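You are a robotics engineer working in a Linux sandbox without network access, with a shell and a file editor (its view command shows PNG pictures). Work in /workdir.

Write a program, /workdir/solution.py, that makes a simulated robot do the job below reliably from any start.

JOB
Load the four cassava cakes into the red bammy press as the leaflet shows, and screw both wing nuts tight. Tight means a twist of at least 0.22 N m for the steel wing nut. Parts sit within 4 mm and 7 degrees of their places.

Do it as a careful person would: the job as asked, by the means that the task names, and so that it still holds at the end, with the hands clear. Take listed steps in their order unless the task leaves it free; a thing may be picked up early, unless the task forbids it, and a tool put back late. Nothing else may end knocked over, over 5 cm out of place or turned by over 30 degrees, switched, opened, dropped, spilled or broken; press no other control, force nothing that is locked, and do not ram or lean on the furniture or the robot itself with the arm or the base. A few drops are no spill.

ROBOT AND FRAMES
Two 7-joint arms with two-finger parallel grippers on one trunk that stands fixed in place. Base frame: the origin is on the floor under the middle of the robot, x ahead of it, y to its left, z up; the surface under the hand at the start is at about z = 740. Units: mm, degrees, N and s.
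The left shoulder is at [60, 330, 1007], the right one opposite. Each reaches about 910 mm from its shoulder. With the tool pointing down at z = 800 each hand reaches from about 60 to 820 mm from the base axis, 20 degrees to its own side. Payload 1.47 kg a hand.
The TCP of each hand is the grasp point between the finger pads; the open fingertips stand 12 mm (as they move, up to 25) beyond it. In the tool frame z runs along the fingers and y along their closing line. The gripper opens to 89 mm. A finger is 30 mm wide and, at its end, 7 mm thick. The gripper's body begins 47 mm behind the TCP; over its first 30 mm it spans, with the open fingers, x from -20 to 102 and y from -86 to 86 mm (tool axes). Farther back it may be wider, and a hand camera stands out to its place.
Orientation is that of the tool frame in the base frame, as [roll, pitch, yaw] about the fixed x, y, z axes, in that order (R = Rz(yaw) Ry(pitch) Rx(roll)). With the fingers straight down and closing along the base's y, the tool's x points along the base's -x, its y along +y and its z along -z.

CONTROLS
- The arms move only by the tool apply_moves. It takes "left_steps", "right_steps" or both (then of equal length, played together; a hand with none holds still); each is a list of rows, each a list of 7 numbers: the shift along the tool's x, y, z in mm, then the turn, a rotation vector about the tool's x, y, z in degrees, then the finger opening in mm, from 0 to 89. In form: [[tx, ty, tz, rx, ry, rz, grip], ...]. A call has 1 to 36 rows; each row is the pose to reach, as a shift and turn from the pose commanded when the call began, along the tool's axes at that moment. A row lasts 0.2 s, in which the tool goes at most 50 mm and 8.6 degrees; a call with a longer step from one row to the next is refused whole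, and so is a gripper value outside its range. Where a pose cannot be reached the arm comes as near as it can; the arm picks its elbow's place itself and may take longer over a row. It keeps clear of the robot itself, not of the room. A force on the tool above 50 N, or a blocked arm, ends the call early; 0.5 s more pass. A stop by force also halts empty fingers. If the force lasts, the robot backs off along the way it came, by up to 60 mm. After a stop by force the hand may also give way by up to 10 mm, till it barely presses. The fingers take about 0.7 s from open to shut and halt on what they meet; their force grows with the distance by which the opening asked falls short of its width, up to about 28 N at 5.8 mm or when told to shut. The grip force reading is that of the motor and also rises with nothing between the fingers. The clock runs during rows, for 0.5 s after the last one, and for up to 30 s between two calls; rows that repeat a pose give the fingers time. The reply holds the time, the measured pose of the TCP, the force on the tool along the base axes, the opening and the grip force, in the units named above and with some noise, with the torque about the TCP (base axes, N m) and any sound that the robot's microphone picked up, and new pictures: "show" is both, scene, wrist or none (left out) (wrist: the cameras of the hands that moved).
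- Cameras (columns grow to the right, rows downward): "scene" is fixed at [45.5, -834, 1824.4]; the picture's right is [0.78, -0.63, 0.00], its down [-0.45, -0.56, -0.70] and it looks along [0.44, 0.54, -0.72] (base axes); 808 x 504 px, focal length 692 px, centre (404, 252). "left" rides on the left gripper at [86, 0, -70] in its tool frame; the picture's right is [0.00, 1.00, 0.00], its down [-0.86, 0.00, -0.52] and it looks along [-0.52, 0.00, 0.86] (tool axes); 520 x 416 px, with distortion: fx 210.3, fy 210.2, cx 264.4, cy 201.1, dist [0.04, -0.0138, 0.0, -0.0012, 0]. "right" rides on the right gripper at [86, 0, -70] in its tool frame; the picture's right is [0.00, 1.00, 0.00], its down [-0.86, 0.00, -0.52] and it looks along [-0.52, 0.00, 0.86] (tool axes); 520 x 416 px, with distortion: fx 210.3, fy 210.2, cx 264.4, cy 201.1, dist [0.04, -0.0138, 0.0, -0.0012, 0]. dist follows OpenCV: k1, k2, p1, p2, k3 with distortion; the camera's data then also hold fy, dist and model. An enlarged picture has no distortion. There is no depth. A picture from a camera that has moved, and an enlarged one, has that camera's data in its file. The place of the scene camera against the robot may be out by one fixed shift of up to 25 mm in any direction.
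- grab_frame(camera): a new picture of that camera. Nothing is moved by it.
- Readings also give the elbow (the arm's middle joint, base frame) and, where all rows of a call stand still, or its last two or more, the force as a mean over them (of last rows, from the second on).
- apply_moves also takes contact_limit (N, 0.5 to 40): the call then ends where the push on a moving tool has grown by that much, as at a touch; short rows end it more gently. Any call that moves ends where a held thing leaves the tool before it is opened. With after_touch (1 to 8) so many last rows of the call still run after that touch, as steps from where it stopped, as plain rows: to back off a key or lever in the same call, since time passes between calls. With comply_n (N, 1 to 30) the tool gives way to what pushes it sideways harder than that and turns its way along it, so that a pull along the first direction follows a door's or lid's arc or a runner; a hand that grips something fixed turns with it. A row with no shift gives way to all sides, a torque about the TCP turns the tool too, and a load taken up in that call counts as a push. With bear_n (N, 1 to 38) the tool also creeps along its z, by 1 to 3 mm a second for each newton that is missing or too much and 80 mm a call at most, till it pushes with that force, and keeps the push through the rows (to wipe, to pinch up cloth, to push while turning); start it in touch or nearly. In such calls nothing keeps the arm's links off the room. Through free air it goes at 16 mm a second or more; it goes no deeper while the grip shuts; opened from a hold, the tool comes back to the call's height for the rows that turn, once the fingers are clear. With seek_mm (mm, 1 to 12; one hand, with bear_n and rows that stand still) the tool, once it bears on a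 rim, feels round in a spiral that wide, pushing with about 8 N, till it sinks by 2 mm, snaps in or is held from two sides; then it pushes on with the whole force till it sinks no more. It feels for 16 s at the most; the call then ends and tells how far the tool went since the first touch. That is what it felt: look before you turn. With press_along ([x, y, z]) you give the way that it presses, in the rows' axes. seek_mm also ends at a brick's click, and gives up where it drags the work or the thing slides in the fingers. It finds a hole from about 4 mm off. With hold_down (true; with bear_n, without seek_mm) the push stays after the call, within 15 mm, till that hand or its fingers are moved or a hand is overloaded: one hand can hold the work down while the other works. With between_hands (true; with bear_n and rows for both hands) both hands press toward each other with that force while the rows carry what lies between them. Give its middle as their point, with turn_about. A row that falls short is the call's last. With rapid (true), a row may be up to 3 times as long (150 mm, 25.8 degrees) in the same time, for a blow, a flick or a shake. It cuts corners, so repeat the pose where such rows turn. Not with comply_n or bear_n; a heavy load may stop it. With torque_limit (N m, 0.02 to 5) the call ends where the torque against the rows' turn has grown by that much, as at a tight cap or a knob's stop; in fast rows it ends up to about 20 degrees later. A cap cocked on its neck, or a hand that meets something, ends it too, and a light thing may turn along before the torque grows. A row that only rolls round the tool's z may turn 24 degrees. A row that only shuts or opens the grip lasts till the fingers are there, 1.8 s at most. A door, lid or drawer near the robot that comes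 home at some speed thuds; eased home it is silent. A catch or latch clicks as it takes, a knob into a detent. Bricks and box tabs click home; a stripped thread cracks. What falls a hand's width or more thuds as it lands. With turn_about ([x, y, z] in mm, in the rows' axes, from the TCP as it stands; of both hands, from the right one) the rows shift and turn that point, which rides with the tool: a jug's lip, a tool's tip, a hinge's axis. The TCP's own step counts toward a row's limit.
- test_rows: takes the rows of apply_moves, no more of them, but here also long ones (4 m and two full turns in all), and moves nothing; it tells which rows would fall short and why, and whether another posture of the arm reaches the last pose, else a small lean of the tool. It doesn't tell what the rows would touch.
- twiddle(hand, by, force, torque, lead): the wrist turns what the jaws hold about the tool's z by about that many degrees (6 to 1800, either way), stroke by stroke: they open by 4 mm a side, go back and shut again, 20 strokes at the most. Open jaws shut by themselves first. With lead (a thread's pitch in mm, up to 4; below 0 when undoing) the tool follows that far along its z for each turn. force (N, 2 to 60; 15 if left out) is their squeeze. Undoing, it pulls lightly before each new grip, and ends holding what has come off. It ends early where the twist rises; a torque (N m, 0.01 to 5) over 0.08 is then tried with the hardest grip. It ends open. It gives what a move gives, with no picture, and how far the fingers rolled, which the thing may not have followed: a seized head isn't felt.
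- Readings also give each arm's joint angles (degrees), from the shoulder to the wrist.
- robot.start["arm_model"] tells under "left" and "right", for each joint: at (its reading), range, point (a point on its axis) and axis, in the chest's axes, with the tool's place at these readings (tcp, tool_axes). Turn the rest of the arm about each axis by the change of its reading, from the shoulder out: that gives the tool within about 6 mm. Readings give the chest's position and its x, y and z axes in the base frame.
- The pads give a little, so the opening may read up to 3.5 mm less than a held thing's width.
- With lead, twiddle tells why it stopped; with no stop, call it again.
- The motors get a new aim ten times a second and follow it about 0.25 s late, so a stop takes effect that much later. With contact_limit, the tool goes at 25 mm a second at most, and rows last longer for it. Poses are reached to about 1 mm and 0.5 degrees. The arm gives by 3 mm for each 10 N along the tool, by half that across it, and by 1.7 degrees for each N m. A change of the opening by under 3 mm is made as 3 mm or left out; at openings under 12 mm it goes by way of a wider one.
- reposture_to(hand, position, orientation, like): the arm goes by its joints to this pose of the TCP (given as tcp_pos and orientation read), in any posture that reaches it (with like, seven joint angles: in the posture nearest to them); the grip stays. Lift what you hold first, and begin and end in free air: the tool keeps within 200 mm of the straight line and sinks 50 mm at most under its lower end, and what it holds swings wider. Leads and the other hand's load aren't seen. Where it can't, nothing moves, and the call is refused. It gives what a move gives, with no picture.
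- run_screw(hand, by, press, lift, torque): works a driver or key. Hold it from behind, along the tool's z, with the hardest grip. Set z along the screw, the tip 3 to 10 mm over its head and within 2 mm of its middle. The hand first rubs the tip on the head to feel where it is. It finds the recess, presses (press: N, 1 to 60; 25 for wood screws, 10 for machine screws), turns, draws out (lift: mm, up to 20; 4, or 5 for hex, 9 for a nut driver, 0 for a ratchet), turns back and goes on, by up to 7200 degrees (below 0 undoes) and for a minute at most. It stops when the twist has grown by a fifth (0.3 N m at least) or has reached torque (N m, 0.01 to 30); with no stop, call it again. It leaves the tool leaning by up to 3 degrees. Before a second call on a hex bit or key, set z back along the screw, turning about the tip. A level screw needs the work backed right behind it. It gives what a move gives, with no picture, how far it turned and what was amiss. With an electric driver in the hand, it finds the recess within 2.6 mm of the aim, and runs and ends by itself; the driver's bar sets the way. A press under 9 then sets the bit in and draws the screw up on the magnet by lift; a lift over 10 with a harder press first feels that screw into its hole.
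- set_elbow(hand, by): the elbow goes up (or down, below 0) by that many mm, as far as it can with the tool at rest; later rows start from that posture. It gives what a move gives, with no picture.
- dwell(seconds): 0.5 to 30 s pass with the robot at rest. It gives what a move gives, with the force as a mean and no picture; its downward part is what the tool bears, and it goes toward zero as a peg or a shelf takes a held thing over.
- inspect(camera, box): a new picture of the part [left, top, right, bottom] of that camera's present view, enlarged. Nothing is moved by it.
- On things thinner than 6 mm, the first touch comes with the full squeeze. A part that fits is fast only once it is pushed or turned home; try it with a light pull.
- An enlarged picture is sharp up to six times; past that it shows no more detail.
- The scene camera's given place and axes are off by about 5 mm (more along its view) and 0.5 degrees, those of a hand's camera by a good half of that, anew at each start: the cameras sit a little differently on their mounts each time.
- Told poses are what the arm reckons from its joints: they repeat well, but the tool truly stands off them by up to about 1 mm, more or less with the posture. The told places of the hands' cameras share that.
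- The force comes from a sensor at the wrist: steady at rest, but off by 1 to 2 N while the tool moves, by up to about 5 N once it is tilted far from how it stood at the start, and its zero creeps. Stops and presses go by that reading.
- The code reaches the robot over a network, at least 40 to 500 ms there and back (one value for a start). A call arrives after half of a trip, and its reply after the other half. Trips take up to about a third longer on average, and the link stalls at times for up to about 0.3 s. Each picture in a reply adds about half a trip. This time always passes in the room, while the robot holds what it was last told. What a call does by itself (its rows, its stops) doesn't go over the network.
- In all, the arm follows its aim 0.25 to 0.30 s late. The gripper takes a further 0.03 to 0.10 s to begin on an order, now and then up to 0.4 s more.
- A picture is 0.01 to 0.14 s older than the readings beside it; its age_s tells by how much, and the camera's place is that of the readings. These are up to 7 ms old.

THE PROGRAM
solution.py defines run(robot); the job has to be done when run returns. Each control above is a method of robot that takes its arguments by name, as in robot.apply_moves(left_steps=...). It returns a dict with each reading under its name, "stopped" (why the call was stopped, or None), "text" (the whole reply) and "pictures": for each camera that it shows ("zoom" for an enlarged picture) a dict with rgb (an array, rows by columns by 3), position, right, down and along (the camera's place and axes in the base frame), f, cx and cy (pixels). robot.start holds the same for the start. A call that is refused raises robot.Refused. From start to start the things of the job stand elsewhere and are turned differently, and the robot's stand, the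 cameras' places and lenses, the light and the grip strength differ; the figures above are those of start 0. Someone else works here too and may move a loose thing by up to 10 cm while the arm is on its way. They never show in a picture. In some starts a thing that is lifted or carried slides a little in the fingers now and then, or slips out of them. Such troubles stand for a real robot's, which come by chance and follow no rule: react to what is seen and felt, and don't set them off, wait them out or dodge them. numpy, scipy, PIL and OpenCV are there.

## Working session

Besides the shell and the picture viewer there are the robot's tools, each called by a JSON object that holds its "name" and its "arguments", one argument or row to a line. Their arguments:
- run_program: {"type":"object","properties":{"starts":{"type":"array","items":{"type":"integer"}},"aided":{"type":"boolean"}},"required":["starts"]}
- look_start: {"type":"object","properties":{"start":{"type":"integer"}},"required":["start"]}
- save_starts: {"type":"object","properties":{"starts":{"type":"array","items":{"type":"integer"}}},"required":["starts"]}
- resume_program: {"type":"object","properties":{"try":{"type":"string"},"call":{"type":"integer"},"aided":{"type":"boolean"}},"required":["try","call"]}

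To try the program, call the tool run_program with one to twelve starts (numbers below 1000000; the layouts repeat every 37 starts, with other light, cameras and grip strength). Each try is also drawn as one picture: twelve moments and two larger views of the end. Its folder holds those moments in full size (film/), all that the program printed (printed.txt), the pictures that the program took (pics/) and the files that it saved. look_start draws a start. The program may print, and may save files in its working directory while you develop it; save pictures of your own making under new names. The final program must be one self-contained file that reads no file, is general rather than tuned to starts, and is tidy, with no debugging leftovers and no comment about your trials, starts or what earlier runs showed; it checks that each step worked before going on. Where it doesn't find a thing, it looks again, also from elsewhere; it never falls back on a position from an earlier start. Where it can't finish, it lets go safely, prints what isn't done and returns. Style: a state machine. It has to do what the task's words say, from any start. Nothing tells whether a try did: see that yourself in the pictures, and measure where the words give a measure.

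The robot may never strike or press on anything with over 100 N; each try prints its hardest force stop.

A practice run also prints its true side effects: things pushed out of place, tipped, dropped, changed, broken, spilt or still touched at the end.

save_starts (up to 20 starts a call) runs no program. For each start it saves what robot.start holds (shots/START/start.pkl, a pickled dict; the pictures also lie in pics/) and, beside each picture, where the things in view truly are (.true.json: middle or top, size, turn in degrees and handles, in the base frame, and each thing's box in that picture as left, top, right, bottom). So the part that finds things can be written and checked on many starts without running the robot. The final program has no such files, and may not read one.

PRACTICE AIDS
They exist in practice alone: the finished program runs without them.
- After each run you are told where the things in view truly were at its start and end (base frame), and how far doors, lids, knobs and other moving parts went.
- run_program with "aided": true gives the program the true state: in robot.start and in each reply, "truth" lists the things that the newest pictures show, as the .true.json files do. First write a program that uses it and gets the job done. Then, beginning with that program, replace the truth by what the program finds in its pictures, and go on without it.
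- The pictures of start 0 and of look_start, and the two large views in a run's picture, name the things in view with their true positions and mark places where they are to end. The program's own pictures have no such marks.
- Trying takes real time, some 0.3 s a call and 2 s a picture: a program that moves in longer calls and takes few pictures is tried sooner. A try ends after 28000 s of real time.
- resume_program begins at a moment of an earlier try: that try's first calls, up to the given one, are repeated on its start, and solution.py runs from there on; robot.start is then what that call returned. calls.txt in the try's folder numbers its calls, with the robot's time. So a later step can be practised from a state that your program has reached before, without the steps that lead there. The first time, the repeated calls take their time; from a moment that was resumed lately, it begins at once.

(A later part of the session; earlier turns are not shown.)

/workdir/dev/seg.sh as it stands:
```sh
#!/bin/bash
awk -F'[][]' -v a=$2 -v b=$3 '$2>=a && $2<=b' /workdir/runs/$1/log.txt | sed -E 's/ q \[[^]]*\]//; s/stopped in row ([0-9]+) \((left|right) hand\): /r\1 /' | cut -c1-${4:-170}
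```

{"name": "run_program", "arguments": {
  "starts": [74,78,81,83,84,85,113,125,127,128,129,152],
  "aided": true
}}

```text
start 74: the program ran to its end; ended at 246 s after 110 calls; force stops 0; side effects: none; picture: runs/029_start74/film.png
truly, at the start (base frame, mm): press ring middle [602.0, 244.0, 758.0], turned 135.0 degrees; cassava cake middle [616.0, -384.0, 755.0], turned -90.0 degrees; wooden plunger middle [659.0, 132.0, 760.0], turned -44.0 degrees; press ring middle [437.0, 197.0, 758.0], turned -73.0 degrees; cassava cake middle [616.0, -464.0, 755.0], turned -90.0 degrees; wooden plunger middle [722.0, -33.0, 760.0], turned -78.0 degrees; press ring middle [707.0, 251.0, 758.0], turned 71.0 degrees; cassava cake middle [696.0, -384.0, 755.0], turned -90.0 degrees; wooden plunger middle [711.0, -121.0, 760.0], turned -113.0 degrees; press ring middle [498.0, 281.0, 758.0], turned -44.0 degrees; cassava cake middle [696.0, -464.0, 755.0], turned -90.0 degrees; wooden plunger middle [673.0, -193.0, 760.0], turned -79.0 degrees; press bar middle [467.0, -141.0, 749.0], turned -91.0 degrees; steel wing nut middle [728.0, 122.0, 751.0], turned -105.0 degrees; steel wing nut middle [708.0, -256.0, 751.0], turned -90.0 degrees
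truly, at the end (base frame, mm): press ring middle [602.0, 244.0, 758.0], turned 135.0 degrees; wooden plunger middle [659.0, 132.0, 760.0], turned -44.0 degrees; press ring middle [593.0, -103.0, 778.0], turned -113.0 degrees; cassava cake middle [616.0, -464.0, 755.0], turned -90.0 degrees; wooden plunger middle [722.0, -33.0, 760.0], turned -78.0 degrees; press ring middle [707.0, 251.0, 758.0], turned 71.0 degrees; cassava cake middle [696.0, -384.0, 755.0], turned -90.0 degrees; wooden plunger middle [711.0, -121.0, 760.0], turned -113.0 degrees; press ring middle [498.0, 281.0, 758.0], turned -44.0 degrees; cassava cake middle [696.0, -464.0, 755.0], turned -90.0 degrees; wooden plunger middle [673.0, -193.0, 760.0], turned -79.0 degrees; press bar middle [467.0, -141.0, 749.0], turned -91.0 degrees; steel wing nut middle [728.0, 122.0, 751.0], turned -105.0 degrees; steel wing nut middle [708.0, -256.0, 751.0], turned -90.0 degrees; leaflet middle [892.0, -71.0, 873.0], turned -90.0 degrees; blue enamel tray middle [656.0, -424.0, 746.0], turned -90.0 degrees

start 78: the program ran to its end; ended at 226 s after 105 calls; force stops 0; side effects: none; picture: runs/029_start78/film.png
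truly, at the start (base frame, mm): press ring middle [674.0, 148.0, 758.0], turned -150.0 degrees; cassava cake middle [614.0, -441.0, 755.0], turned -106.0 degrees; wooden plunger middle [703.0, -32.0, 760.0], turned -105.0 degrees; press ring middle [597.0, 107.0, 758.0], turned 2.0 degrees; cassava cake middle [592.0, -518.0, 755.0], turned -106.0 degrees; wooden plunger middle [791.0, 86.0, 760.0], turned -172.0 degrees; press ring middle [756.0, 187.0, 758.0], turned 34.0 degrees; cassava cake middle [691.0, -463.0, 755.0], turned -106.0 degrees; wooden plunger middle [535.0, -327.0, 760.0], turned 44.0 degrees; press ring middle [658.0, 42.0, 758.0], turned -111.0 degrees; cassava cake middle [669.0, -540.0, 755.0], turned -106.0 degrees; wooden plunger middle [439.0, -351.0, 760.0], turned 64.0 degrees; press bar middle [482.0, -95.0, 749.0], turned -88.0 degrees; steel wing nut middle [539.0, 183.0, 749.0], turned -160.0 degrees; steel wing nut middle [752.0, -376.0, 751.0], turned -67.0 degrees
truly, at the end (base frame, mm): press ring middle [674.0, 148.0, 758.0], turned -150.0 degrees; cassava cake middle [614.0, -441.0, 755.0], turned -106.0 degrees; wooden plunger middle [703.0, -32.0, 760.0], turned -105.0 degrees; press ring middle [629.0, -209.0, 778.0], turned -61.0 degrees; cassava cake middle [592.0, -518.0, 755.0], turned -106.0 degrees; wooden plunger middle [791.0, 86.0, 760.0], turned -172.0 degrees; press ring middle [756.0, 187.0, 758.0], turned 34.0 degrees; cassava cake middle [691.0, -463.0, 755.0], turned -106.0 degrees; wooden plunger middle [535.0, -327.0, 760.0], turned 44.0 degrees; press ring middle [658.0, 42.0, 758.0], turned -111.0 degrees; cassava cake middle [359.0, -29.0, 751.0], turned -34.0 degrees; wooden plunger middle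 [439.0, -351.0, 760.0], turned 64.0 degrees; press bar middle [482.0, -95.0, 749.0], turned -88.0 degrees; steel wing nut middle [539.0, 183.0, 749.0], turned -160.0 degrees; steel wing nut middle [752.0, -376.0, 751.0], turned -67.0 degrees; leaflet middle [927.0, -177.0, 873.0], turned -90.0 degrees

start 81: the program ran to its end; ended at 255 s after 110 calls; force stops 0; side effects: none; picture: runs/029_start81/film.png
truly, at the start (base frame, mm): press ring middle [644.0, 114.0, 758.0], turned -171.0 degrees; cassava cake middle [472.0, -537.0, 755.0], turned -77.0 degrees; wooden plunger middle [669.0, -101.0, 760.0], turned -88.0 degrees; press ring middle [733.0, 9.0, 758.0], turned 136.0 degrees; cassava cake middle [490.0, -615.0, 755.0], turned -77.0 degrees; wooden plunger middle [727.0, -157.0, 760.0], turned -93.0 degrees; press ring middle [577.0, 54.0, 758.0], turned 103.0 degrees; cassava cake middle [550.0, -520.0, 755.0], turned -77.0 degrees; wooden plunger middle [685.0, -231.0, 760.0], turned -64.0 degrees; press ring middle [506.0, -15.0, 758.0], turned 161.0 degrees; cassava cake middle [568.0, -598.0, 755.0], turned -77.0 degrees; wooden plunger middle [709.0, -366.0, 760.0], turned -88.0 degrees; press bar middle [385.0, -256.0, 749.0], turned 95.0 degrees; steel wing nut middle [510.0, 136.0, 749.0], turned 161.0 degrees; steel wing nut middle [704.0, -451.0, 751.0], turned -69.0 degrees
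truly, at the end (base frame, mm): press ring middle [644.0, 114.0, 758.0], turned -171.0 degrees; cassava cake middle [472.0, -537.0, 755.0], turned -77.0 degrees; wooden plunger middle [669.0, -101.0, 760.0], turned -88.0 degrees; press ring middle [733.0, 9.0, 758.0], turned 136.0 degrees; cassava cake middle [346.0, 43.0, 751.0], turned 5.0 degrees; wooden plunger middle [727.0, -157.0, 760.0], turned -93.0 degrees; press ring middle [594.0, -246.0, 778.0], turned 83.0 degrees; cassava cake middle [550.0, -520.0, 755.0], turned -77.0 degrees; wooden plunger middle [685.0, -231.0, 760.0], turned -64.0 degrees; press ring middle [506.0, -15.0, 758.0], turned 161.0 degrees; cassava cake middle [568.0, -598.0, 755.0], turned -77.0 degrees; wooden plunger middle [709.0, -366.0, 760.0], turned -88.0 degrees; press bar middle [385.0, -256.0, 749.0], turned 95.0 degrees; steel wing nut middle [510.0, 136.0, 749.0], turned 161.0 degrees; steel wing nut middle [704.0, -451.0, 751.0], turned -69.0 degrees; leaflet middle [892.0, -212.0, 873.0], turned -90.0 degrees

start 83: the program ran to its end; ended at 204 s after 74 calls; force stops 0; side effects: none; picture: runs/029_start83/film.png
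truly, at the start (base frame, mm): press ring middle [556.0, 304.0, 758.0], turned 85.0 degrees; cassava cake middle [576.0, -426.0, 755.0], turned -66.0 degrees; wooden plunger middle [508.0, 120.0, 760.0], turned -107.0 degrees; press ring middle [608.0, 234.0, 758.0], turned 50.0 degrees; cassava cake middle [609.0, -499.0, 755.0], turned -66.0 degrees; wooden plunger middle [726.0, -59.0, 760.0], turned -106.0 degrees; press ring middle [668.0, 298.0, 758.0], turned 38.0 degrees; cassava cake middle [649.0, -393.0, 755.0], turned -66.0 degrees; wooden plunger middle [520.0, -227.0, 760.0], turned 120.0 degrees; press ring middle [704.0, 78.0, 758.0], turned -157.0 degrees; cassava cake middle [682.0, -466.0, 755.0], turned -66.0 degrees; wooden plunger middle [704.0, -230.0, 760.0], turned -95.0 degrees; press bar middle [441.0, -100.0, 749.0], turned 74.0 degrees; steel wing nut middle [683.0, 210.0, 749.0], turned -55.0 degrees; steel wing nut middle [749.0, -318.0, 749.0], turned 107.0 degrees
truly, at the end (base frame, mm): press ring middle [639.0, -83.0, 791.0], turned -26.0 degrees; cassava cake middle [576.0, -426.0, 755.0], turned -66.0 degrees; wooden plunger middle [508.0, 120.0, 760.0], turned -107.0 degrees; press ring middle [608.0, 234.0, 758.0], turned 50.0 degrees; cassava cake middle [629.0, -137.0, 771.0], turned -31.0 degrees; wooden plunger middle [726.0, -59.0, 760.0], turned -106.0 degrees; press ring middle [668.0, 298.0, 758.0], turned 38.0 degrees; cassava cake middle [649.0, -393.0, 755.0], turned -66.0 degrees; wooden plunger middle [520.0, -227.0, 760.0], turned 120.0 degrees; press ring middle [704.0, 78.0, 758.0], turned -157.0 degrees; cassava cake middle [682.0, -466.0, 755.0], turned -66.0 degrees; wooden plunger middle [704.0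, -230.0, 760.0], turned -95.0 degrees; press bar middle [441.0, -100.0, 749.0], turned 74.0 degrees; steel wing nut middle [683.0, 210.0, 749.0], turned -55.0 degrees; steel wing nut middle [749.0, -318.0, 749.0], turned 107.0 degrees; leaflet middle [929.0, -90.0, 873.0], turned -91.0 degrees

start 84: the program ran to its end; ended at 548 s after 268 calls; force stops 0; side effects: none; picture: runs/029_start84/film.png
truly, at the start (base frame, mm): press ring middle [574.0, -19.0, 758.0], turned 105.0 degrees; cassava cake middle [551.0, -499.0, 755.0], turned -90.0 degrees; wooden plunger middle [735.0, -90.0, 760.0], turned -85.0 degrees; press ring middle [540.0, 117.0, 758.0], turned 165.0 degrees; cassava cake middle [551.0, -579.0, 755.0], turned -90.0 degrees; wooden plunger middle [781.0, -161.0, 760.0], turned -115.0 degrees; press ring middle [749.0, 190.0, 758.0], turned -51.0 degrees; cassava cake middle [631.0, -500.0, 755.0], turned -90.0 degrees; wooden plunger middle [754.0, -237.0, 760.0], turned -81.0 degrees; press ring middle [791.0, 18.0, 758.0], turned -78.0 degrees; cassava cake middle [631.0, -580.0, 755.0], turned -90.0 degrees; wooden plunger middle [769.0, -324.0, 760.0], turned -90.0 degrees; press bar middle [484.0, -138.0, 749.0], turned -57.0 degrees; steel wing nut middle [628.0, 148.0, 749.0], turned 72.0 degrees; steel wing nut middle [778.0, -399.0, 751.0], turned -123.0 degrees
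truly, at the end (base frame, mm): press ring middle [664.0, -179.0, 778.0], turned 123.0 degrees; cassava cake middle [551.0, -499.0, 755.0], turned -90.0 degrees; wooden plunger middle [735.0, -90.0, 760.0], turned -85.0 degrees; press ring middle [540.0, 117.0, 758.0], turned 165.0 degrees; cassava cake middle [551.0, -579.0, 755.0], turned -90.0 degrees; wooden plunger middle [781.0, -161.0, 760.0], turned -115.0 degrees; press ring middle [749.0, 190.0, 758.0], turned -51.0 degrees; cassava cake middle [455.0, -316.0, 751.0], turned -31.0 degrees; wooden plunger middle [754.0, -237.0, 760.0], turned -81.0 degrees; press ring middle [791.0, 18.0, 758.0], turned -78.0 degrees; cassava cake middle [631.0, -580.0, 755.0], turned -90.0 degrees; wooden plunger middle [769.0, -324.0, 760.0], turned -90.0 degrees; press bar middle [484.0, -138.0, 749.0], turned -57.0 degrees; steel wing nut middle [628.0, 148.0, 749.0], turned 72.0 degrees; steel wing nut middle [778.0, -399.0, 751.0], turned -123.0 degrees; leaflet middle [962.0, -212.0, 873.0], turned -90.0 degrees

start 85: the program ran to its end; ended at 248 s after 101 calls; force stops 0; side effects: none; picture: runs/029_start85/film.png
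truly, at the start (base frame, mm): press ring middle [431.0, 262.0, 758.0], turned 8.0 degrees; cassava cake middle [558.0, -381.0, 755.0], turned -114.0 degrees; wooden plunger middle [799.0, 136.0, 760.0], turned 165.0 degrees; press ring middle [591.0, 166.0, 758.0], turned 109.0 degrees; cassava cake middle [526.0, -454.0, 755.0], turned -114.0 degrees; wooden plunger middle [685.0, -72.0, 760.0], turned -90.0 degrees; press ring middle [372.0, 52.0, 758.0], turned -40.0 degrees; cassava cake middle [631.0, -413.0, 755.0], turned -114.0 degrees; wooden plunger middle [681.0, -204.0, 760.0], turned -52.0 degrees; press ring middle [707.0, 74.0, 758.0], turned -95.0 degrees; cassava cake middle [599.0, -486.0, 755.0], turned -114.0 degrees; wooden plunger middle [663.0, -262.0, 760.0], turned -70.0 degrees; press bar middle [388.0, -177.0, 749.0], turned -59.0 degrees; steel wing nut middle [514.0, -105.0, 749.0], turned -6.0 degrees; steel wing nut middle [740.0, -351.0, 751.0], turned -80.0 degrees
truly, at the end (base frame, mm): press ring middle [431.0, 262.0, 758.0], turned 8.0 degrees; cassava cake middle [593.0, -108.0, 771.0], turned 168.0 degrees; wooden plunger middle [799.0, 136.0, 760.0], turned 165.0 degrees; press ring middle [591.0, 166.0, 758.0], turned 109.0 degrees; cassava cake middle [526.0, -454.0, 755.0], turned -114.0 degrees; wooden plunger middle [685.0, -72.0, 760.0], turned -90.0 degrees; press ring middle [593.0, -108.0, 778.0], turned -56.0 degrees; cassava cake middle [631.0, -413.0, 755.0], turned -114.0 degrees; wooden plunger middle [681.0, -204.0, 760.0], turned -52.0 degrees; press ring middle [707.0, 74.0, 758.0], turned -95.0 degrees; cassava cake middle [599.0, -486.0, 755.0], turned -114.0 degrees; wooden plunger middle [663.0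, -262.0, 760.0], turned -70.0 degrees; press bar middle [388.0, -177.0, 749.0], turned -59.0 degrees; steel wing nut middle [514.0, -105.0, 749.0], turned -6.0 degrees; steel wing nut middle [740.0, -351.0, 751.0], turned -80.0 degrees; leaflet middle [894.0, -140.0, 873.0], turned -91.0 degrees

start 113: the program ran to its end; ended at 116 s after 41 calls; force stops 0; side effects: none; picture: runs/029_start113/film.png
truly, at the start (base frame, mm): press ring middle [418.0, 189.0, 758.0], turned -44.0 degrees; cassava cake middle [559.0, -435.0, 755.0], turned -118.0 degrees; wooden plunger middle [686.0, 30.0, 760.0], turned -91.0 degrees; press ring middle [502.0, 79.0, 758.0], turned -72.0 degrees; cassava cake middle [522.0, -506.0, 755.0], turned -118.0 degrees; wooden plunger middle [744.0, 117.0, 760.0], turned -21.0 degrees; press ring middle [573.0, 273.0, 758.0], turned -170.0 degrees; cassava cake middle [630.0, -473.0, 755.0], turned -118.0 degrees; wooden plunger middle [740.0, -115.0, 760.0], turned -59.0 degrees; press ring middle [681.0, 169.0, 758.0], turned 145.0 degrees; cassava cake middle [593.0, -544.0, 755.0], turned -118.0 degrees; wooden plunger middle [709.0, -287.0, 760.0], turned -95.0 degrees; press bar middle [429.0, -227.0, 749.0], turned 86.0 degrees; steel wing nut middle [759.0, 192.0, 749.0], turned -41.0 degrees; steel wing nut middle [674.0, -346.0, 751.0], turned -72.0 degrees
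truly, at the end (base frame, mm): press ring middle [414.0, 187.0, 758.0], turned -121.0 degrees; cassava cake middle [559.0, -435.0, 755.0], turned -118.0 degrees; wooden plunger middle [686.0, 30.0, 760.0], turned -91.0 degrees; press ring middle [502.0, 79.0, 758.0], turned -72.0 degrees; cassava cake middle [522.0, -506.0, 755.0], turned -118.0 degrees; wooden plunger middle [744.0, 117.0, 760.0], turned -21.0 degrees; press ring middle [573.0, 273.0, 758.0], turned -170.0 degrees; cassava cake middle [630.0, -473.0, 755.0], turned -118.0 degrees; wooden plunger middle [740.0, -115.0, 760.0], turned -59.0 degrees; press ring middle [681.0, 169.0, 758.0], turned 145.0 degrees; cassava cake middle [593.0, -544.0, 755.0], turned -118.0 degrees; wooden plunger middle [709.0, -287.0, 760.0], turned -95.0 degrees; press bar middle [429.0, -227.0, 749.0], turned 86.0 degrees; steel wing nut middle [759.0, 192.0, 749.0], turned -41.0 degrees; steel wing nut middle [674.0, -346.0, 751.0], turned -72.0 degrees

start 125: the program ran to its end; ended at 237 s after 105 calls; force stops 0; side effects: none; picture: runs/029_start125/film.png
truly, at the start (base frame, mm): press ring middle [713.0, 216.0, 758.0], turned -165.0 degrees; cassava cake middle [570.0, -549.0, 755.0], turned -73.0 degrees; wooden plunger middle [536.0, 49.0, 760.0], turned 29.0 degrees; press ring middle [402.0, 27.0, 758.0], turned 123.0 degrees; cassava cake middle [593.0, -625.0, 755.0], turned -73.0 degrees; wooden plunger middle [667.0, -91.0, 760.0], turned -104.0 degrees; press ring middle [554.0, 149.0, 758.0], turned -126.0 degrees; cassava cake middle [647.0, -526.0, 755.0], turned -73.0 degrees; wooden plunger middle [700.0, -243.0, 760.0], turned -60.0 degrees; press ring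 middle [702.0, 23.0, 758.0], turned -84.0 degrees; cassava cake middle [670.0, -602.0, 755.0], turned -73.0 degrees; wooden plunger middle [676.0, -334.0, 760.0], turned -121.0 degrees; press bar middle [439.0, -228.0, 749.0], turned 65.0 degrees; steel wing nut middle [768.0, 100.0, 749.0], turned 128.0 degrees; steel wing nut middle [495.0, -471.0, 749.0], turned -128.0 degrees
truly, at the end (base frame, mm): press ring middle [713.0, 216.0, 758.0], turned -165.0 degrees; cassava cake middle [570.0, -549.0, 755.0], turned -73.0 degrees; wooden plunger middle [536.0, 49.0, 760.0], turned 29.0 degrees; press ring middle [593.0, -245.0, 778.0], turned 78.0 degrees; cassava cake middle [593.0, -625.0, 755.0], turned -73.0 degrees; wooden plunger middle [667.0, -91.0, 760.0], turned -104.0 degrees; press ring middle [554.0, 149.0, 758.0], turned -126.0 degrees; cassava cake middle [379.0, -31.0, 751.0], turned -9.0 degrees; wooden plunger middle [700.0, -243.0, 760.0], turned -60.0 degrees; press ring middle [702.0, 23.0, 758.0], turned -84.0 degrees; cassava cake middle [670.0, -602.0, 755.0], turned -73.0 degrees; wooden plunger middle [676.0, -334.0, 760.0], turned -121.0 degrees; press bar middle [439.0, -228.0, 749.0], turned 65.0 degrees; steel wing nut middle [768.0, 100.0, 749.0], turned 128.0 degrees; steel wing nut middle [495.0, -471.0, 749.0], turned -128.0 degrees; leaflet middle [892.0, -212.0, 873.0], turned -90.0 degrees

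start 127: the program ran to its end; ended at 279 s after 135 calls; force stops 0; side effects: none; picture: runs/029_start127/film.png
truly, at the start (base frame, mm): press ring middle [616.0, 221.0, 758.0], turned -129.0 degrees; cassava cake middle [539.0, -430.0, 755.0], turned -90.0 degrees; wooden plunger middle [716.0, 129.0, 760.0], turned -85.0 degrees; press ring middle [627.0, 102.0, 758.0], turned -137.0 degrees; cassava cake middle [539.0, -510.0, 755.0], turned -90.0 degrees; wooden plunger middle [758.0, -49.0, 760.0], turned -114.0 degrees; press ring middle [722.0, 269.0, 758.0], turned 44.0 degrees; cassava cake middle [619.0, -430.0, 755.0], turned -90.0 degrees; wooden plunger middle [741.0, -177.0, 760.0], turned -52.0 degrees; press ring middle [545.0, 167.0, 758.0], turned 44.0 degrees; cassava cake middle [619.0, -510.0, 755.0], turned -90.0 degrees; wooden plunger middle [778.0, -266.0, 760.0], turned -104.0 degrees; press bar middle [451.0, -42.0, 749.0], turned -101.0 degrees; steel wing nut middle [776.0, 64.0, 751.0], turned -115.0 degrees; steel wing nut middle [778.0, -409.0, 749.0], turned -83.0 degrees
truly, at the end (base frame, mm): press ring middle [616.0, 221.0, 758.0], turned -129.0 degrees; cassava cake middle [539.0, -430.0, 755.0], turned -90.0 degrees; wooden plunger middle [716.0, 129.0, 760.0], turned -85.0 degrees; press ring middle [627.0, 102.0, 758.0], turned -137.0 degrees; cassava cake middle [539.0, -510.0, 755.0], turned -90.0 degrees; wooden plunger middle [758.0, -49.0, 760.0], turned -114.0 degrees; press ring middle [722.0, 269.0, 758.0], turned 44.0 degrees; cassava cake middle [619.0, -430.0, 755.0], turned -90.0 degrees; wooden plunger middle [741.0, -177.0, 760.0], turned -52.0 degrees; press ring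 middle [663.0, -109.0, 778.0], turned 0.0 degrees; cassava cake middle [513.0, -273.0, 751.0], turned -71.0 degrees; wooden plunger middle [778.0, -266.0, 760.0], turned -104.0 degrees; press bar middle [451.0, -42.0, 749.0], turned -101.0 degrees; steel wing nut middle [776.0, 64.0, 751.0], turned -115.0 degrees; steel wing nut middle [778.0, -409.0, 749.0], turned -83.0 degrees; leaflet middle [962.0, -141.0, 873.0], turned -90.0 degrees

start 128: the program ran to its end; ended at 426 s after 196 calls; force stops 0; side effects: none; picture: runs/029_start128/film.png
truly, at the start (base frame, mm): press ring middle [710.0, 321.0, 758.0], turned 110.0 degrees; cassava cake middle [504.0, -376.0, 755.0], turned -124.0 degrees; wooden plunger middle [569.0, 94.0, 760.0], turned -120.0 degrees; press ring middle [655.0, 186.0, 758.0], turned -64.0 degrees; cassava cake middle [459.0, -442.0, 755.0], turned -124.0 degrees; wooden plunger middle [645.0, 68.0, 760.0], turned 145.0 degrees; press ring middle [748.0, 245.0, 758.0], turned 138.0 degrees; cassava cake middle [570.0, -420.0, 755.0], turned -124.0 degrees; wooden plunger middle [664.0, -202.0, 760.0], turned -102.0 degrees; press ring middle [452.0, 48.0, 758.0], turned 125.0 degrees; cassava cake middle [525.0, -487.0, 755.0], turned -124.0 degrees; wooden plunger middle [702.0, -261.0, 760.0], turned -91.0 degrees; press bar middle [412.0, -185.0, 749.0], turned -116.0 degrees; steel wing nut middle [507.0, 264.0, 749.0], turned -31.0 degrees; steel wing nut middle [685.0, -329.0, 749.0], turned 128.0 degrees
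truly, at the end (base frame, mm): press ring middle [710.0, 321.0, 758.0], turned 110.0 degrees; cassava cake middle [504.0, -376.0, 755.0], turned -124.0 degrees; wooden plunger middle [569.0, 94.0, 760.0], turned -120.0 degrees; press ring middle [655.0, 186.0, 758.0], turned -64.0 degrees; cassava cake middle [459.0, -442.0, 755.0], turned -124.0 degrees; wooden plunger middle [645.0, 68.0, 760.0], turned 145.0 degrees; press ring middle [748.0, 245.0, 758.0], turned 138.0 degrees; cassava cake middle [570.0, -420.0, 755.0], turned -124.0 degrees; wooden plunger middle [664.0, -202.0, 760.0], turned -102.0 degrees; press ring middle [594.0, -109.0, 778.0], turned 98.0 degrees; cassava cake middle [353.0, -21.0, 751.0], turned -36.0 degrees; wooden plunger middle [702.0, -261.0, 760.0], turned -91.0 degrees; press bar middle [412.0, -185.0, 749.0], turned -116.0 degrees; steel wing nut middle [507.0, 264.0, 749.0], turned -31.0 degrees; steel wing nut middle [685.0, -329.0, 749.0], turned 128.0 degrees; leaflet middle [892.0, -141.0, 873.0], turned -90.0 degrees

start 129: the program ran to its end; ended at 102 s after 38 calls; force stops 0; side effects: none; picture: runs/029_start129/film.png
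truly, at the start (base frame, mm): press ring middle [466.0, 146.0, 758.0], turned 145.0 degrees; cassava cake middle [531.0, -504.0, 755.0], turned -72.0 degrees; wooden plunger middle [634.0, 148.0, 760.0], turned 153.0 degrees; press ring middle [585.0, 25.0, 758.0], turned -99.0 degrees; cassava cake middle [555.0, -581.0, 755.0], turned -72.0 degrees; wooden plunger middle [700.0, -94.0, 760.0], turned -70.0 degrees; press ring middle [733.0, 14.0, 758.0], turned -43.0 degrees; cassava cake middle [607.0, -480.0, 755.0], turned -72.0 degrees; wooden plunger middle [669.0, -182.0, 760.0], turned -86.0 degrees; press ring middle [762.0, 111.0, 758.0], turned 3.0 degrees; cassava cake middle [631.0, -556.0, 755.0], turned -72.0 degrees; wooden plunger middle [689.0, -341.0, 760.0], turned -78.0 degrees; press bar middle [406.0, -250.0, 749.0], turned -87.0 degrees; steel wing nut middle [489.0, -67.0, 749.0], turned -31.0 degrees; steel wing nut middle [734.0, -418.0, 751.0], turned -61.0 degrees
truly, at the end (base frame, mm): press ring middle [466.0, 146.0, 758.0], turned 145.0 degrees; cassava cake middle [531.0, -504.0, 755.0], turned -72.0 degrees; wooden plunger middle [634.0, 148.0, 760.0], turned 153.0 degrees; press ring middle [585.0, 25.0, 758.0], turned -99.0 degrees; cassava cake middle [555.0, -581.0, 755.0], turned -72.0 degrees; wooden plunger middle [700.0, -94.0, 760.0], turned -70.0 degrees; press ring middle [733.0, 14.0, 758.0], turned -43.0 degrees; cassava cake middle [607.0, -480.0, 755.0], turned -72.0 degrees; wooden plunger middle [669.0, -182.0, 760.0], turned -86.0 degrees; press ring middle [762.0, 111.0, 758.0], turned 3.0 degrees; cassava cake middle [631.0, -556.0, 755.0], turned -72.0 degrees; wooden plunger middle [689.0, -341.0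, 760.0], turned -78.0 degrees; press bar middle [406.0, -250.0, 749.0], turned -87.0 degrees; steel wing nut middle [489.0, -67.0, 749.0], turned -31.0 degrees; steel wing nut middle [734.0, -418.0, 751.0], turned -61.0 degrees

start 152: the program ran to its end; ended at 213 s after 85 calls; force stops 0; side effects: none; picture: runs/029_start152/film.png
truly, at the start (base frame, mm): press ring middle [674.0, 148.0, 758.0], turned -150.0 degrees; cassava cake middle [614.0, -441.0, 755.0], turned -106.0 degrees; wooden plunger middle [703.0, -32.0, 760.0], turned -105.0 degrees; press ring middle [597.0, 107.0, 758.0], turned 2.0 degrees; cassava cake middle [592.0, -518.0, 755.0], turned -106.0 degrees; wooden plunger middle [791.0, 86.0, 760.0], turned -172.0 degrees; press ring middle [756.0, 187.0, 758.0], turned 34.0 degrees; cassava cake middle [691.0, -463.0, 755.0], turned -106.0 degrees; wooden plunger middle [535.0, -327.0, 760.0], turned 44.0 degrees; press ring middle [658.0, 42.0, 758.0], turned -111.0 degrees; cassava cake middle [669.0, -540.0, 755.0], turned -106.0 degrees; wooden plunger middle [439.0, -351.0, 760.0], turned 64.0 degrees; press bar middle [482.0, -95.0, 749.0], turned -88.0 degrees; steel wing nut middle [540.0, 183.0, 749.0], turned -160.0 degrees; steel wing nut middle [752.0, -376.0, 751.0], turned -67.0 degrees
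truly, at the end (base frame, mm): press ring middle [674.0, 148.0, 758.0], turned -150.0 degrees; cassava cake middle [627.0, -211.0, 771.0], turned -94.0 degrees; wooden plunger middle [703.0, -32.0, 760.0], turned -105.0 degrees; press ring middle [628.0, -144.0, 778.0], turned -17.0 degrees; cassava cake middle [592.0, -518.0, 755.0], turned -106.0 degrees; wooden plunger middle [791.0, 86.0, 760.0], turned -172.0 degrees; press ring middle [756.0, 187.0, 758.0], turned 34.0 degrees; cassava cake middle [691.0, -463.0, 755.0], turned -106.0 degrees; wooden plunger middle [535.0, -327.0, 760.0], turned 44.0 degrees; press ring middle [658.0, 42.0, 758.0], turned -111.0 degrees; cassava cake middle [669.0, -540.0, 755.0], turned -106.0 degrees; wooden plunger middle [439.0, -351.0, 760.0], turned 64.0 degrees; press bar middle [482.0, -95.0, 749.0], turned -88.0 degrees; steel wing nut middle [540.0, 183.0, 749.0], turned -160.0 degrees; steel wing nut middle [752.0, -376.0, 751.0], turned -67.0 degrees; leaflet middle [927.0, -177.0, 873.0], turned -90.0 degrees
```

```bash
cd /workdir; for d in runs/029*; do echo $d; grep -E "DROP|RECOVER|GIVE" $d/log.txt | cut -c1-140; tail -4 $d/log.txt | cut -c1-200; done; dev/seg.sh 029_start74 70 110 190
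```

```text
runs/029_start113
  File "/workdir/src/e_hand.py", line 113, in go
    raise Trouble(stopped or f"the {self.name} arm fell {distance:.0f} mm and {angle:.0f} degrees short")
<run_path>.Trouble: stopped in row 5 (right hand): the held thing left the tool; the commanded pose is now the measured one

runs/029_start125
[67] # DROP C (38.0, 2.4) from [ 0.  0. 23.] first 771.0 0 then 771.0 0
[91] # DROP D (38.0, 2.2) from [-214.  148.  -21.] first 751.0 0 then 751.0 0
  File "/workdir/src/g_job.py", line 213, in measure_held
    raise Trouble(f"the {kind} has left the fingers")
<run_path>.Trouble: the cake has left the fingers

runs/029_start127
[69] # DROP C (37.2, 3.4) from [-2.  1. 21.] first 771.0 0 then 771.0 0
[92] # DROP D (37.6, 1.8) from [-1.  1. 20.] first 771.0 0 then 771.0 0
[118] # DROP A (37.6, 1.4) from [-150. -113.   -7.] first 751.0 0 then 751.0 0
  File "/workdir/src/g_job.py", line 213, in measure_held
    raise Trouble(f"the {kind} has left the fingers")
<run_path>.Trouble: the cake has left the fingers

runs/029_start128
[67] # DROP B (38.0, 2.1) from [ 0.  1. 24.] first 771.0 0 then 771.0 0
[92] # DROP C (37.2, 2.4) from [ 2. -1. 21.] first 771.0 0 then 771.0 0
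[118] # DROP D (37.2, 2.1) from [ 1.  6. 24.] first 782.0 53 then 782.0 53
[121] # RECOVER touch left 22.7 [594.0, -174.0, 782.0] 51
[122] # RECOVER twist 2.5 left 13.4 [592.0, -173.0, 778.0] 26 [592.0, -173.0, 778.0]
[123] # RECOVER touch left 14.3 [592.0, -173.0, 778.0] 26
[124] # RECOVER twist 3.5 left -2.3 [592.0, -173.0, 770.0] 0 [593.0, -174.0, 778.0]
[151] # DROP A (37.6, 2.7) from [-2.  1. 22.] first 779.0 18 then 778.0 14
[156] # RECOVER touch left 0.8 [594.0, -107.0, 771.0] 0
[180] # DROP B (38.0, 3.2) from [ -89. -202.  -23.] first 755.0 0 then 755.0 0
  File "/workdir/src/g_job.py", line 213, in measure_held
    raise Trouble(f"the {kind} has left the fingers")
<run_path>.Trouble: the cake has left the fingers

runs/029_start129
  File "/workdir/src/e_hand.py", line 113, in go
    raise Trouble(stopped or f"the {self.name} arm fell {distance:.0f} mm and {angle:.0f} degrees short")
<run_path>.Trouble: the right arm fell 5 mm and 0 degrees short

runs/029_start152
[68] # DROP B (38.0, 2.5) from [-1.  1. 22.] first 771.0 0 then 771.0 0
  File "/workdir/src/e_hand.py", line 113, in go
    raise Trouble(stopped or f"the {self.name} arm fell {distance:.0f} mm and {angle:.0f} degrees short")
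<run_path>.Trouble: stopped in row 5 (right hand): the held thing left the tool; the commanded pose is now the measured one

runs/029_start74
[71] # DROP D (38.0, 1.9) from [ 0.  0. 17.] first 771.0 0 then 771.0 0
[95] # DROP A (37.7, 2.9) from [-183.  183.  -14.] first 751.0 0 then 751.0 0
  File "/workdir/src/g_job.py", line 213, in measure_held
    raise Trouble(f"the {kind} has left the fingers")
<run_path>.Trouble: the cake has left the fingers

runs/029_start78
[63] # DROP A (37.8, 2.4) from [ 0.  1. 22.] first 771.0 0 then 771.0 0
[90] # DROP B (37.8, 2.6) from [-269.  115.  -25.] first 751.0 0 then 751.0 0
  File "/workdir/src/g_job.py", line 213, in measure_held
    raise Trouble(f"the {kind} has left the fingers")
<run_path>.Trouble: the cake has left the fingers

runs/029_start81
[66] # DROP B (37.7, 2.4) from [ 1.  1. 23.] first 771.0 0 then 771.0 0
[92] # DROP C (37.7, 2.6) from [-244.  214.  -14.] first 751.0 0 then 751.0 0
  File "/workdir/src/g_job.py", line 213, in measure_held
    raise Trouble(f"the {kind} has left the fingers")
<run_path>.Trouble: the cake has left the fingers

runs/029_start83
[70] # DROP C (37.2, 3.4) from [ 0.  1. 22.] first 771.0 0 then 771.0 0
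  File "/workdir/src/e_hand.py", line 113, in go
    raise Trouble(stopped or f"the {self.name} arm fell {distance:.0f} mm and {angle:.0f} degrees short")
<run_path>.Trouble: stopped in row 10 (right hand): the held thing left the tool; the commanded pose is now the measured one

runs/029_start84
[67] # DROP D (37.2, 3.0) from [-1.  1. 18.] first 771.0 0 then 771.0 0
[90] # DROP A (37.2, 3.2) from [-1.  6. 29.] first 782.0 51 then 782.0 51
[96] # RECOVER touch left 22.0 [664.0, -178.0, 782.0] 49
[97] # RECOVER twist 2.5 left 20.5 [663.0, -178.0, 781.0] 46 [664.0, -178.0, 778.0]
[98] # RECOVER touch left 21.4 [663.0, -178.0, 781.0] 47
[99] # RECOVER twist 3.5 left 7.2 [662.0, -177.0, 771.0] 0 [663.0, -178.0, 778.0]
[129] # DROP B (38.0, 1.9) from [ 1.  1. 24.] first 780.0 32 then 780.0 32
[135] # RECOVER touch left 17.0 [665.0, -243.0, 779.0] 30
[136] # RECOVER twist 2.5 left 15.7 [664.0, -244.0, 779.0] 30 [664.0, -244.0, 778.0]
[137] # RECOVER touch left 16.7 [664.0, -244.0, 779.0] 29
[138] # RECOVER twist 3.5 left 12.3 [664.0, -244.0, 777.0] 21 [664.0, -244.0, 778.0]
[139] # RECOVER touch left 0.6 [664.0, -243.0, 771.0] 0
[167] # DROP C (37.6, 1.9) from [ 0.  1. 22.] first 780.0 32 then 780.0 32
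[171] # RECOVER touch left 16.4 [664.0, -178.0, 779.0] 31
[172] # RECOVER twist 2.5 left 10.1 [665.0, -178.0, 771.0] 0 [664.0, -178.0, 778.0]
[196] # DROP D (37.2, 2.0) from [ 1.  4. 24.] first 783.0 32 then 783.0 32
[202] # RECOVER touch left 16.6 [664.0, -244.0, 779.0] 30
[203] # RECOVER twist 2.5 left 10.7 [664.0, -244.0, 777.0] 19 [664.0, -244.0, 778.0]
[204] # RECOVER touch left 1.5 [663.0, -244.0, 771.0] 0
[231] # DROP A (37.6, 2.6) from [-1.  0. 21.] first 771.0 0 then 771.0 0
[253] # DROP B (37.2, 2.7) from [-208.  -81.  -12.] first 751.0 0 then 751.0 0
  File "/workdir/src/g_job.py", line 213, in measure_held
    raise Trouble(f"the {kind} has left the fingers")
<run_path>.Trouble: the cake has left the fingers

runs/029_start85
[66] # DROP C (37.8, 2.3) from [ 0.  1. 23.] first 771.0 0 then 771.0 0
[88] # DROP D (37.8, 2.3) from [-2.  5. 26.] first 779.0 150 then 779.0 149
[94] # RECOVER touch left 16.5 [594.0, -109.0, 779.0] 148
[95] # RECOVER twist 2.5 left 9.8 [594.0, -109.0, 777.0] 158 [594.0, -109.0, 778.0]
[96] # RECOVER touch left 10.2 [594.0, -109.0, 777.0] 161
[97] # RECOVER twist 3.5 left -3.2 [591.0, -108.0, 770.0] 180 [593.0, -108.0, 778.0]
[98] # RECOVER touch left -1.3 [592.0, -109.0, 770.0] 180
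[99] # RECOVER twist 4.5 left -3.6 [594.0, -107.0, 770.0] 180 [593.0, -108.0, 778.0]
[101] # GIVE UP
[99] # RECOVER twist 4.5 left -3.6 [594.0, -107.0, 770.0] 180 [593.0, -108.0, 778.0]
[100] r apply 6  t246 [594.5, -109.9, 860.2] [-179.9, 0.1, 50.2] F [0.2, 0.3, -0.1] op 0.0 0.0 21.4 q [14, 27, 9, 99, -5, 54, -24] 
[101] r apply 1  t248 [594.6, -109.9, 859.9] [-179.9, 0.1, 50.2] F [0.2, 0.1, -0.1] op 70.0 70.1 0.1 q [15, 27, 9, 99, -5, 54, -24] 
[101] # GIVE UP
[70] r apply 1  t170 [592.3, -103.1, 822.3] [-180.0, 0.1, 110.6] F [-0.6, 0.0, 0.2] op 52.0 51.6 0.1 
[71] r apply 8  t173 [592.5, -103.6, 872.3] [-180.0, 0.1, 110.6] F [-0.7, 0.3, 0.0] op 52.0 51.6 0.0 
[71] # DROP D (38.0, 1.9) from [ 0.  0. 17.] first 771.0 0 then 771.0 0
[72] r apply 4  t174 [592.6, -102.9, 838.6] [-179.9, 5.1, 109.7] F [-0.3, 0.5, 0.2] op 65.0 64.7 0.0 
[73] r apply 12 {'contact_limit': 6} t177 [592.6, -103.3, 794.2] [180.0, 5.1, 110.2] F [-0.4, 0.0, -0.4] op 65.0 64.7 0.1 
[74] r apply 3  t179 [592.8, -103.4, 794.5] [180.0, 5.1, 110.2] F [-0.7, -0.3, 0.3] op 42.0 50.8 23.4 
[75] r apply 10  t181 [592.7, -35.3, 827.1] [180.0, 5.1, 110.2] F [-0.5, 0.0, 0.0] op 42.0 50.8 22.9 
[76] r inspect [147, 144, 377, 328]
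[76] # held 0.93 192 [ 0.93  0.29 -0.23] lean 0.1
[76] # target 0.94 69 [ 0.58 -0.43 -0.31]
[77] r apply 5  t183 [592.5, -37.1, 804.4] [180.0, 5.0, 110.2] F [-0.8, 0.1, -0.3] op 42.0 50.8 23.3 
[78] r apply 2  t184 [593.4, -37.9, 803.7] [180.0, 5.0, 110.2] F [-0.7, 0.3, 0.0] op 42.0 50.8 23.1 
[79] r apply 2  t185 [592.4, -37.5, 804.5] [180.0, 5.1, 110.2] F [-0.6, 0.3, 0.0] op 42.0 50.8 23.4 
[80] r apply 2  t186 [593.7, -37.9, 803.9] [180.0, 5.1, 110.2] F [-0.7, 0.1, 0.2] op 42.0 50.8 22.9 
[81] r apply 8 {'contact_limit': 4} t188 [592.7, -37.6, 794.5] [179.7, 4.7, 110.2] F [-0.8, -0.4, 3.0] op 42.0 50.8 23.2 
[81] # lowered: off [-0.17  0.06  0.45] lift 0.0
[82] r apply 1  t190 [592.2, -37.5, 792.2] [179.7, 4.7, 110.2] F [-0.5, 0.3, -0.5] op 59.0 58.9 0.1 
[83] r apply 8  t192 [592.2, -37.3, 841.6] [179.7, 4.7, 110.2] F [-1.0, 0.0, -0.2] op 59.0 58.9 0.1 
[84] r apply 5  t194 [593.2, -106.9, 841.1] [179.7, -9.9, 99.9] F [-0.7, 0.1, 0.1] op 56.0 56.0 0.1 
[85] r apply 12 {'contact_limit': 6} t197 [593.1, -105.6, 794.8] [-179.8, -10.1, 99.9] F [-0.8, 0.0, -0.2] op 56.0 56.0 0.1 
[86] r apply 3  t198 [593.2, -105.7, 795.6] [-179.8, -10.1, 99.9] F [-0.5, 0.1, -0.1] op 41.0 41.2 0.5 
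[87] r apply 3  t200 [593.3, -105.6, 796.0] [-179.8, -10.1, 99.9] F [-0.5, -0.2, 1.0] op 37.0 37.7 2.7 
[88] r apply 9  t202 [592.5, -40.0, 857.0] [179.8, -9.9, 100.0] F [-0.8, 0.2, -0.3] op 37.0 37.7 2.7 
[89] r inspect [157, 152, 367, 320]
[89] # held 0.76 72 [-14.56   0.1    5.56] lean 22.9
[89] # new goal (None, array([415.81, 133.91, 784.93]), 33)
[90] r apply 15  t207 [416.3, 133.8, 834.9] [-179.8, -33.1, 119.9] F [-0.9, 0.3, -0.1] op 37.0 37.7 3.2 
[91] r inspect [167, 172, 357, 324]
[91] # held 0.88 68 [-1.6  -0.39  0.31] lean 3.0
[92] r apply 5  t208 [415.7, 133.8, 794.1] [-179.8, -33.1, 119.9] F [-1.0, -0.1, -0.3] op 37.0 37.7 2.6 
[93] r apply 8 {'contact_limit': 3} t211 [416.4, 134.2, 786.6] [179.9, -32.6, 120.1] F [-0.4, 0.2, -0.5] op 37.0 37.7 2.9 
[93] # set down: left 0.2
[94] r apply 1  t212 [416.5, 134.2, 786.5] [179.9, -32.6, 120.1] F [-0.5, 0.0, -0.1] op 50.0 49.9 0.1 
[95] r apply 8  t214 [415.4, 133.8, 836.2] [179.9, -32.6, 120.1] F [-0.7, -0.1, -0.2] op 50.0 49.9 0.0 
[95] # DROP A (37.7, 2.9) from [-183.  183.  -14.] first 751.0 0 then 751.0 0
[96] r apply 3  t215 [415.6, 133.7, 848.7] [179.9, -32.6, 120.1] F [-0.6, -0.1, 0.1] op 50.0 49.9 0.2 
[97] r apply 12  t218 [592.2, -36.1, 837.8] [179.8, 4.6, 109.7] F [-0.8, 0.3, 0.0] op 65.0 65.2 0.1 
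[98] r apply 11 {'contact_limit': 6} t221 [591.8, -35.7, 793.8] [-179.8, 5.0, 110.3] F [-0.6, 0.4, 0.2] op 65.0 65.2 0.0 
[99] r apply 3  t223 [591.8, -35.6, 794.1] [-179.9, 5.0, 110.3] F [-0.6, 0.7, 0.1] op 42.0 50.8 27.7 
[100] r apply 10  t226 [592.4, -102.1, 827.5] [-180.0, 5.1, 100.1] F [-0.7, 0.3, -0.5] op 42.0 50.8 27.6 
[101] r inspect [147, 146, 377, 330]
[101] # held 0.96 188 [-0.73  0.42  0.21] lean 0.1
[101] # target 0.95 74 [ 0.61 -0.57 -0.17]
[102] r apply 5  t228 [592.6, -101.4, 804.1] [180.0, 5.1, 100.2] F [-0.9, 0.6, -0.2] op 42.0 50.8 27.5 
[103] r apply 9 {'contact_limit': 4} t230 [593.0, -101.1, 794.0] [-179.9, 5.1, 100.2] F [-1.2, 0.0, 2.7] op 42.0 50.8 27.5 
[103] # lowered: off [ 0.72  0.3  -0.08] lift 0.0
[104] r apply 1  t231 [591.7, -100.7, 792.1] [-179.9, 5.1, 100.2] F [-1.0, 0.2, -0.3] op 59.0 58.9 0.2 
[105] r apply 8  t233 [592.2, -101.4, 841.5] [-179.9, 5.1, 100.2] F [-0.3, 0.2, -0.1] op 59.0 58.9 0.1 
[106] r apply 13  t236 [407.1, 156.6, 839.4] [-180.0, -0.2, 119.6] F [-0.7, 0.6, -0.1] op 56.0 56.0 0.0 
[107] r apply 12 {'contact_limit': 6} t240 [405.9, 154.8, 792.7] [-179.9, -0.2, 120.1] F [-0.7, 0.4, -0.5] op 56.0 56.0 0.1 
[108] r apply 3  t241 [405.9, 154.6, 792.4] [-179.9, -0.2, 120.1] F [-0.6, 0.0, -0.5] op 41.0 40.9 0.0 
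[109] r apply 3  t242 [405.9, 154.6, 792.5] [-179.9, -0.2, 120.1] F [-0.6, 0.4, -0.4] op 37.0 36.8 0.1 
[110] r apply 16  t246 [592.6, -102.5, 856.5] [179.9, 0.2, 89.9] F [-0.3, 0.5, -0.4] op 37.0 36.8 0.0 
[110] # END , in play
```

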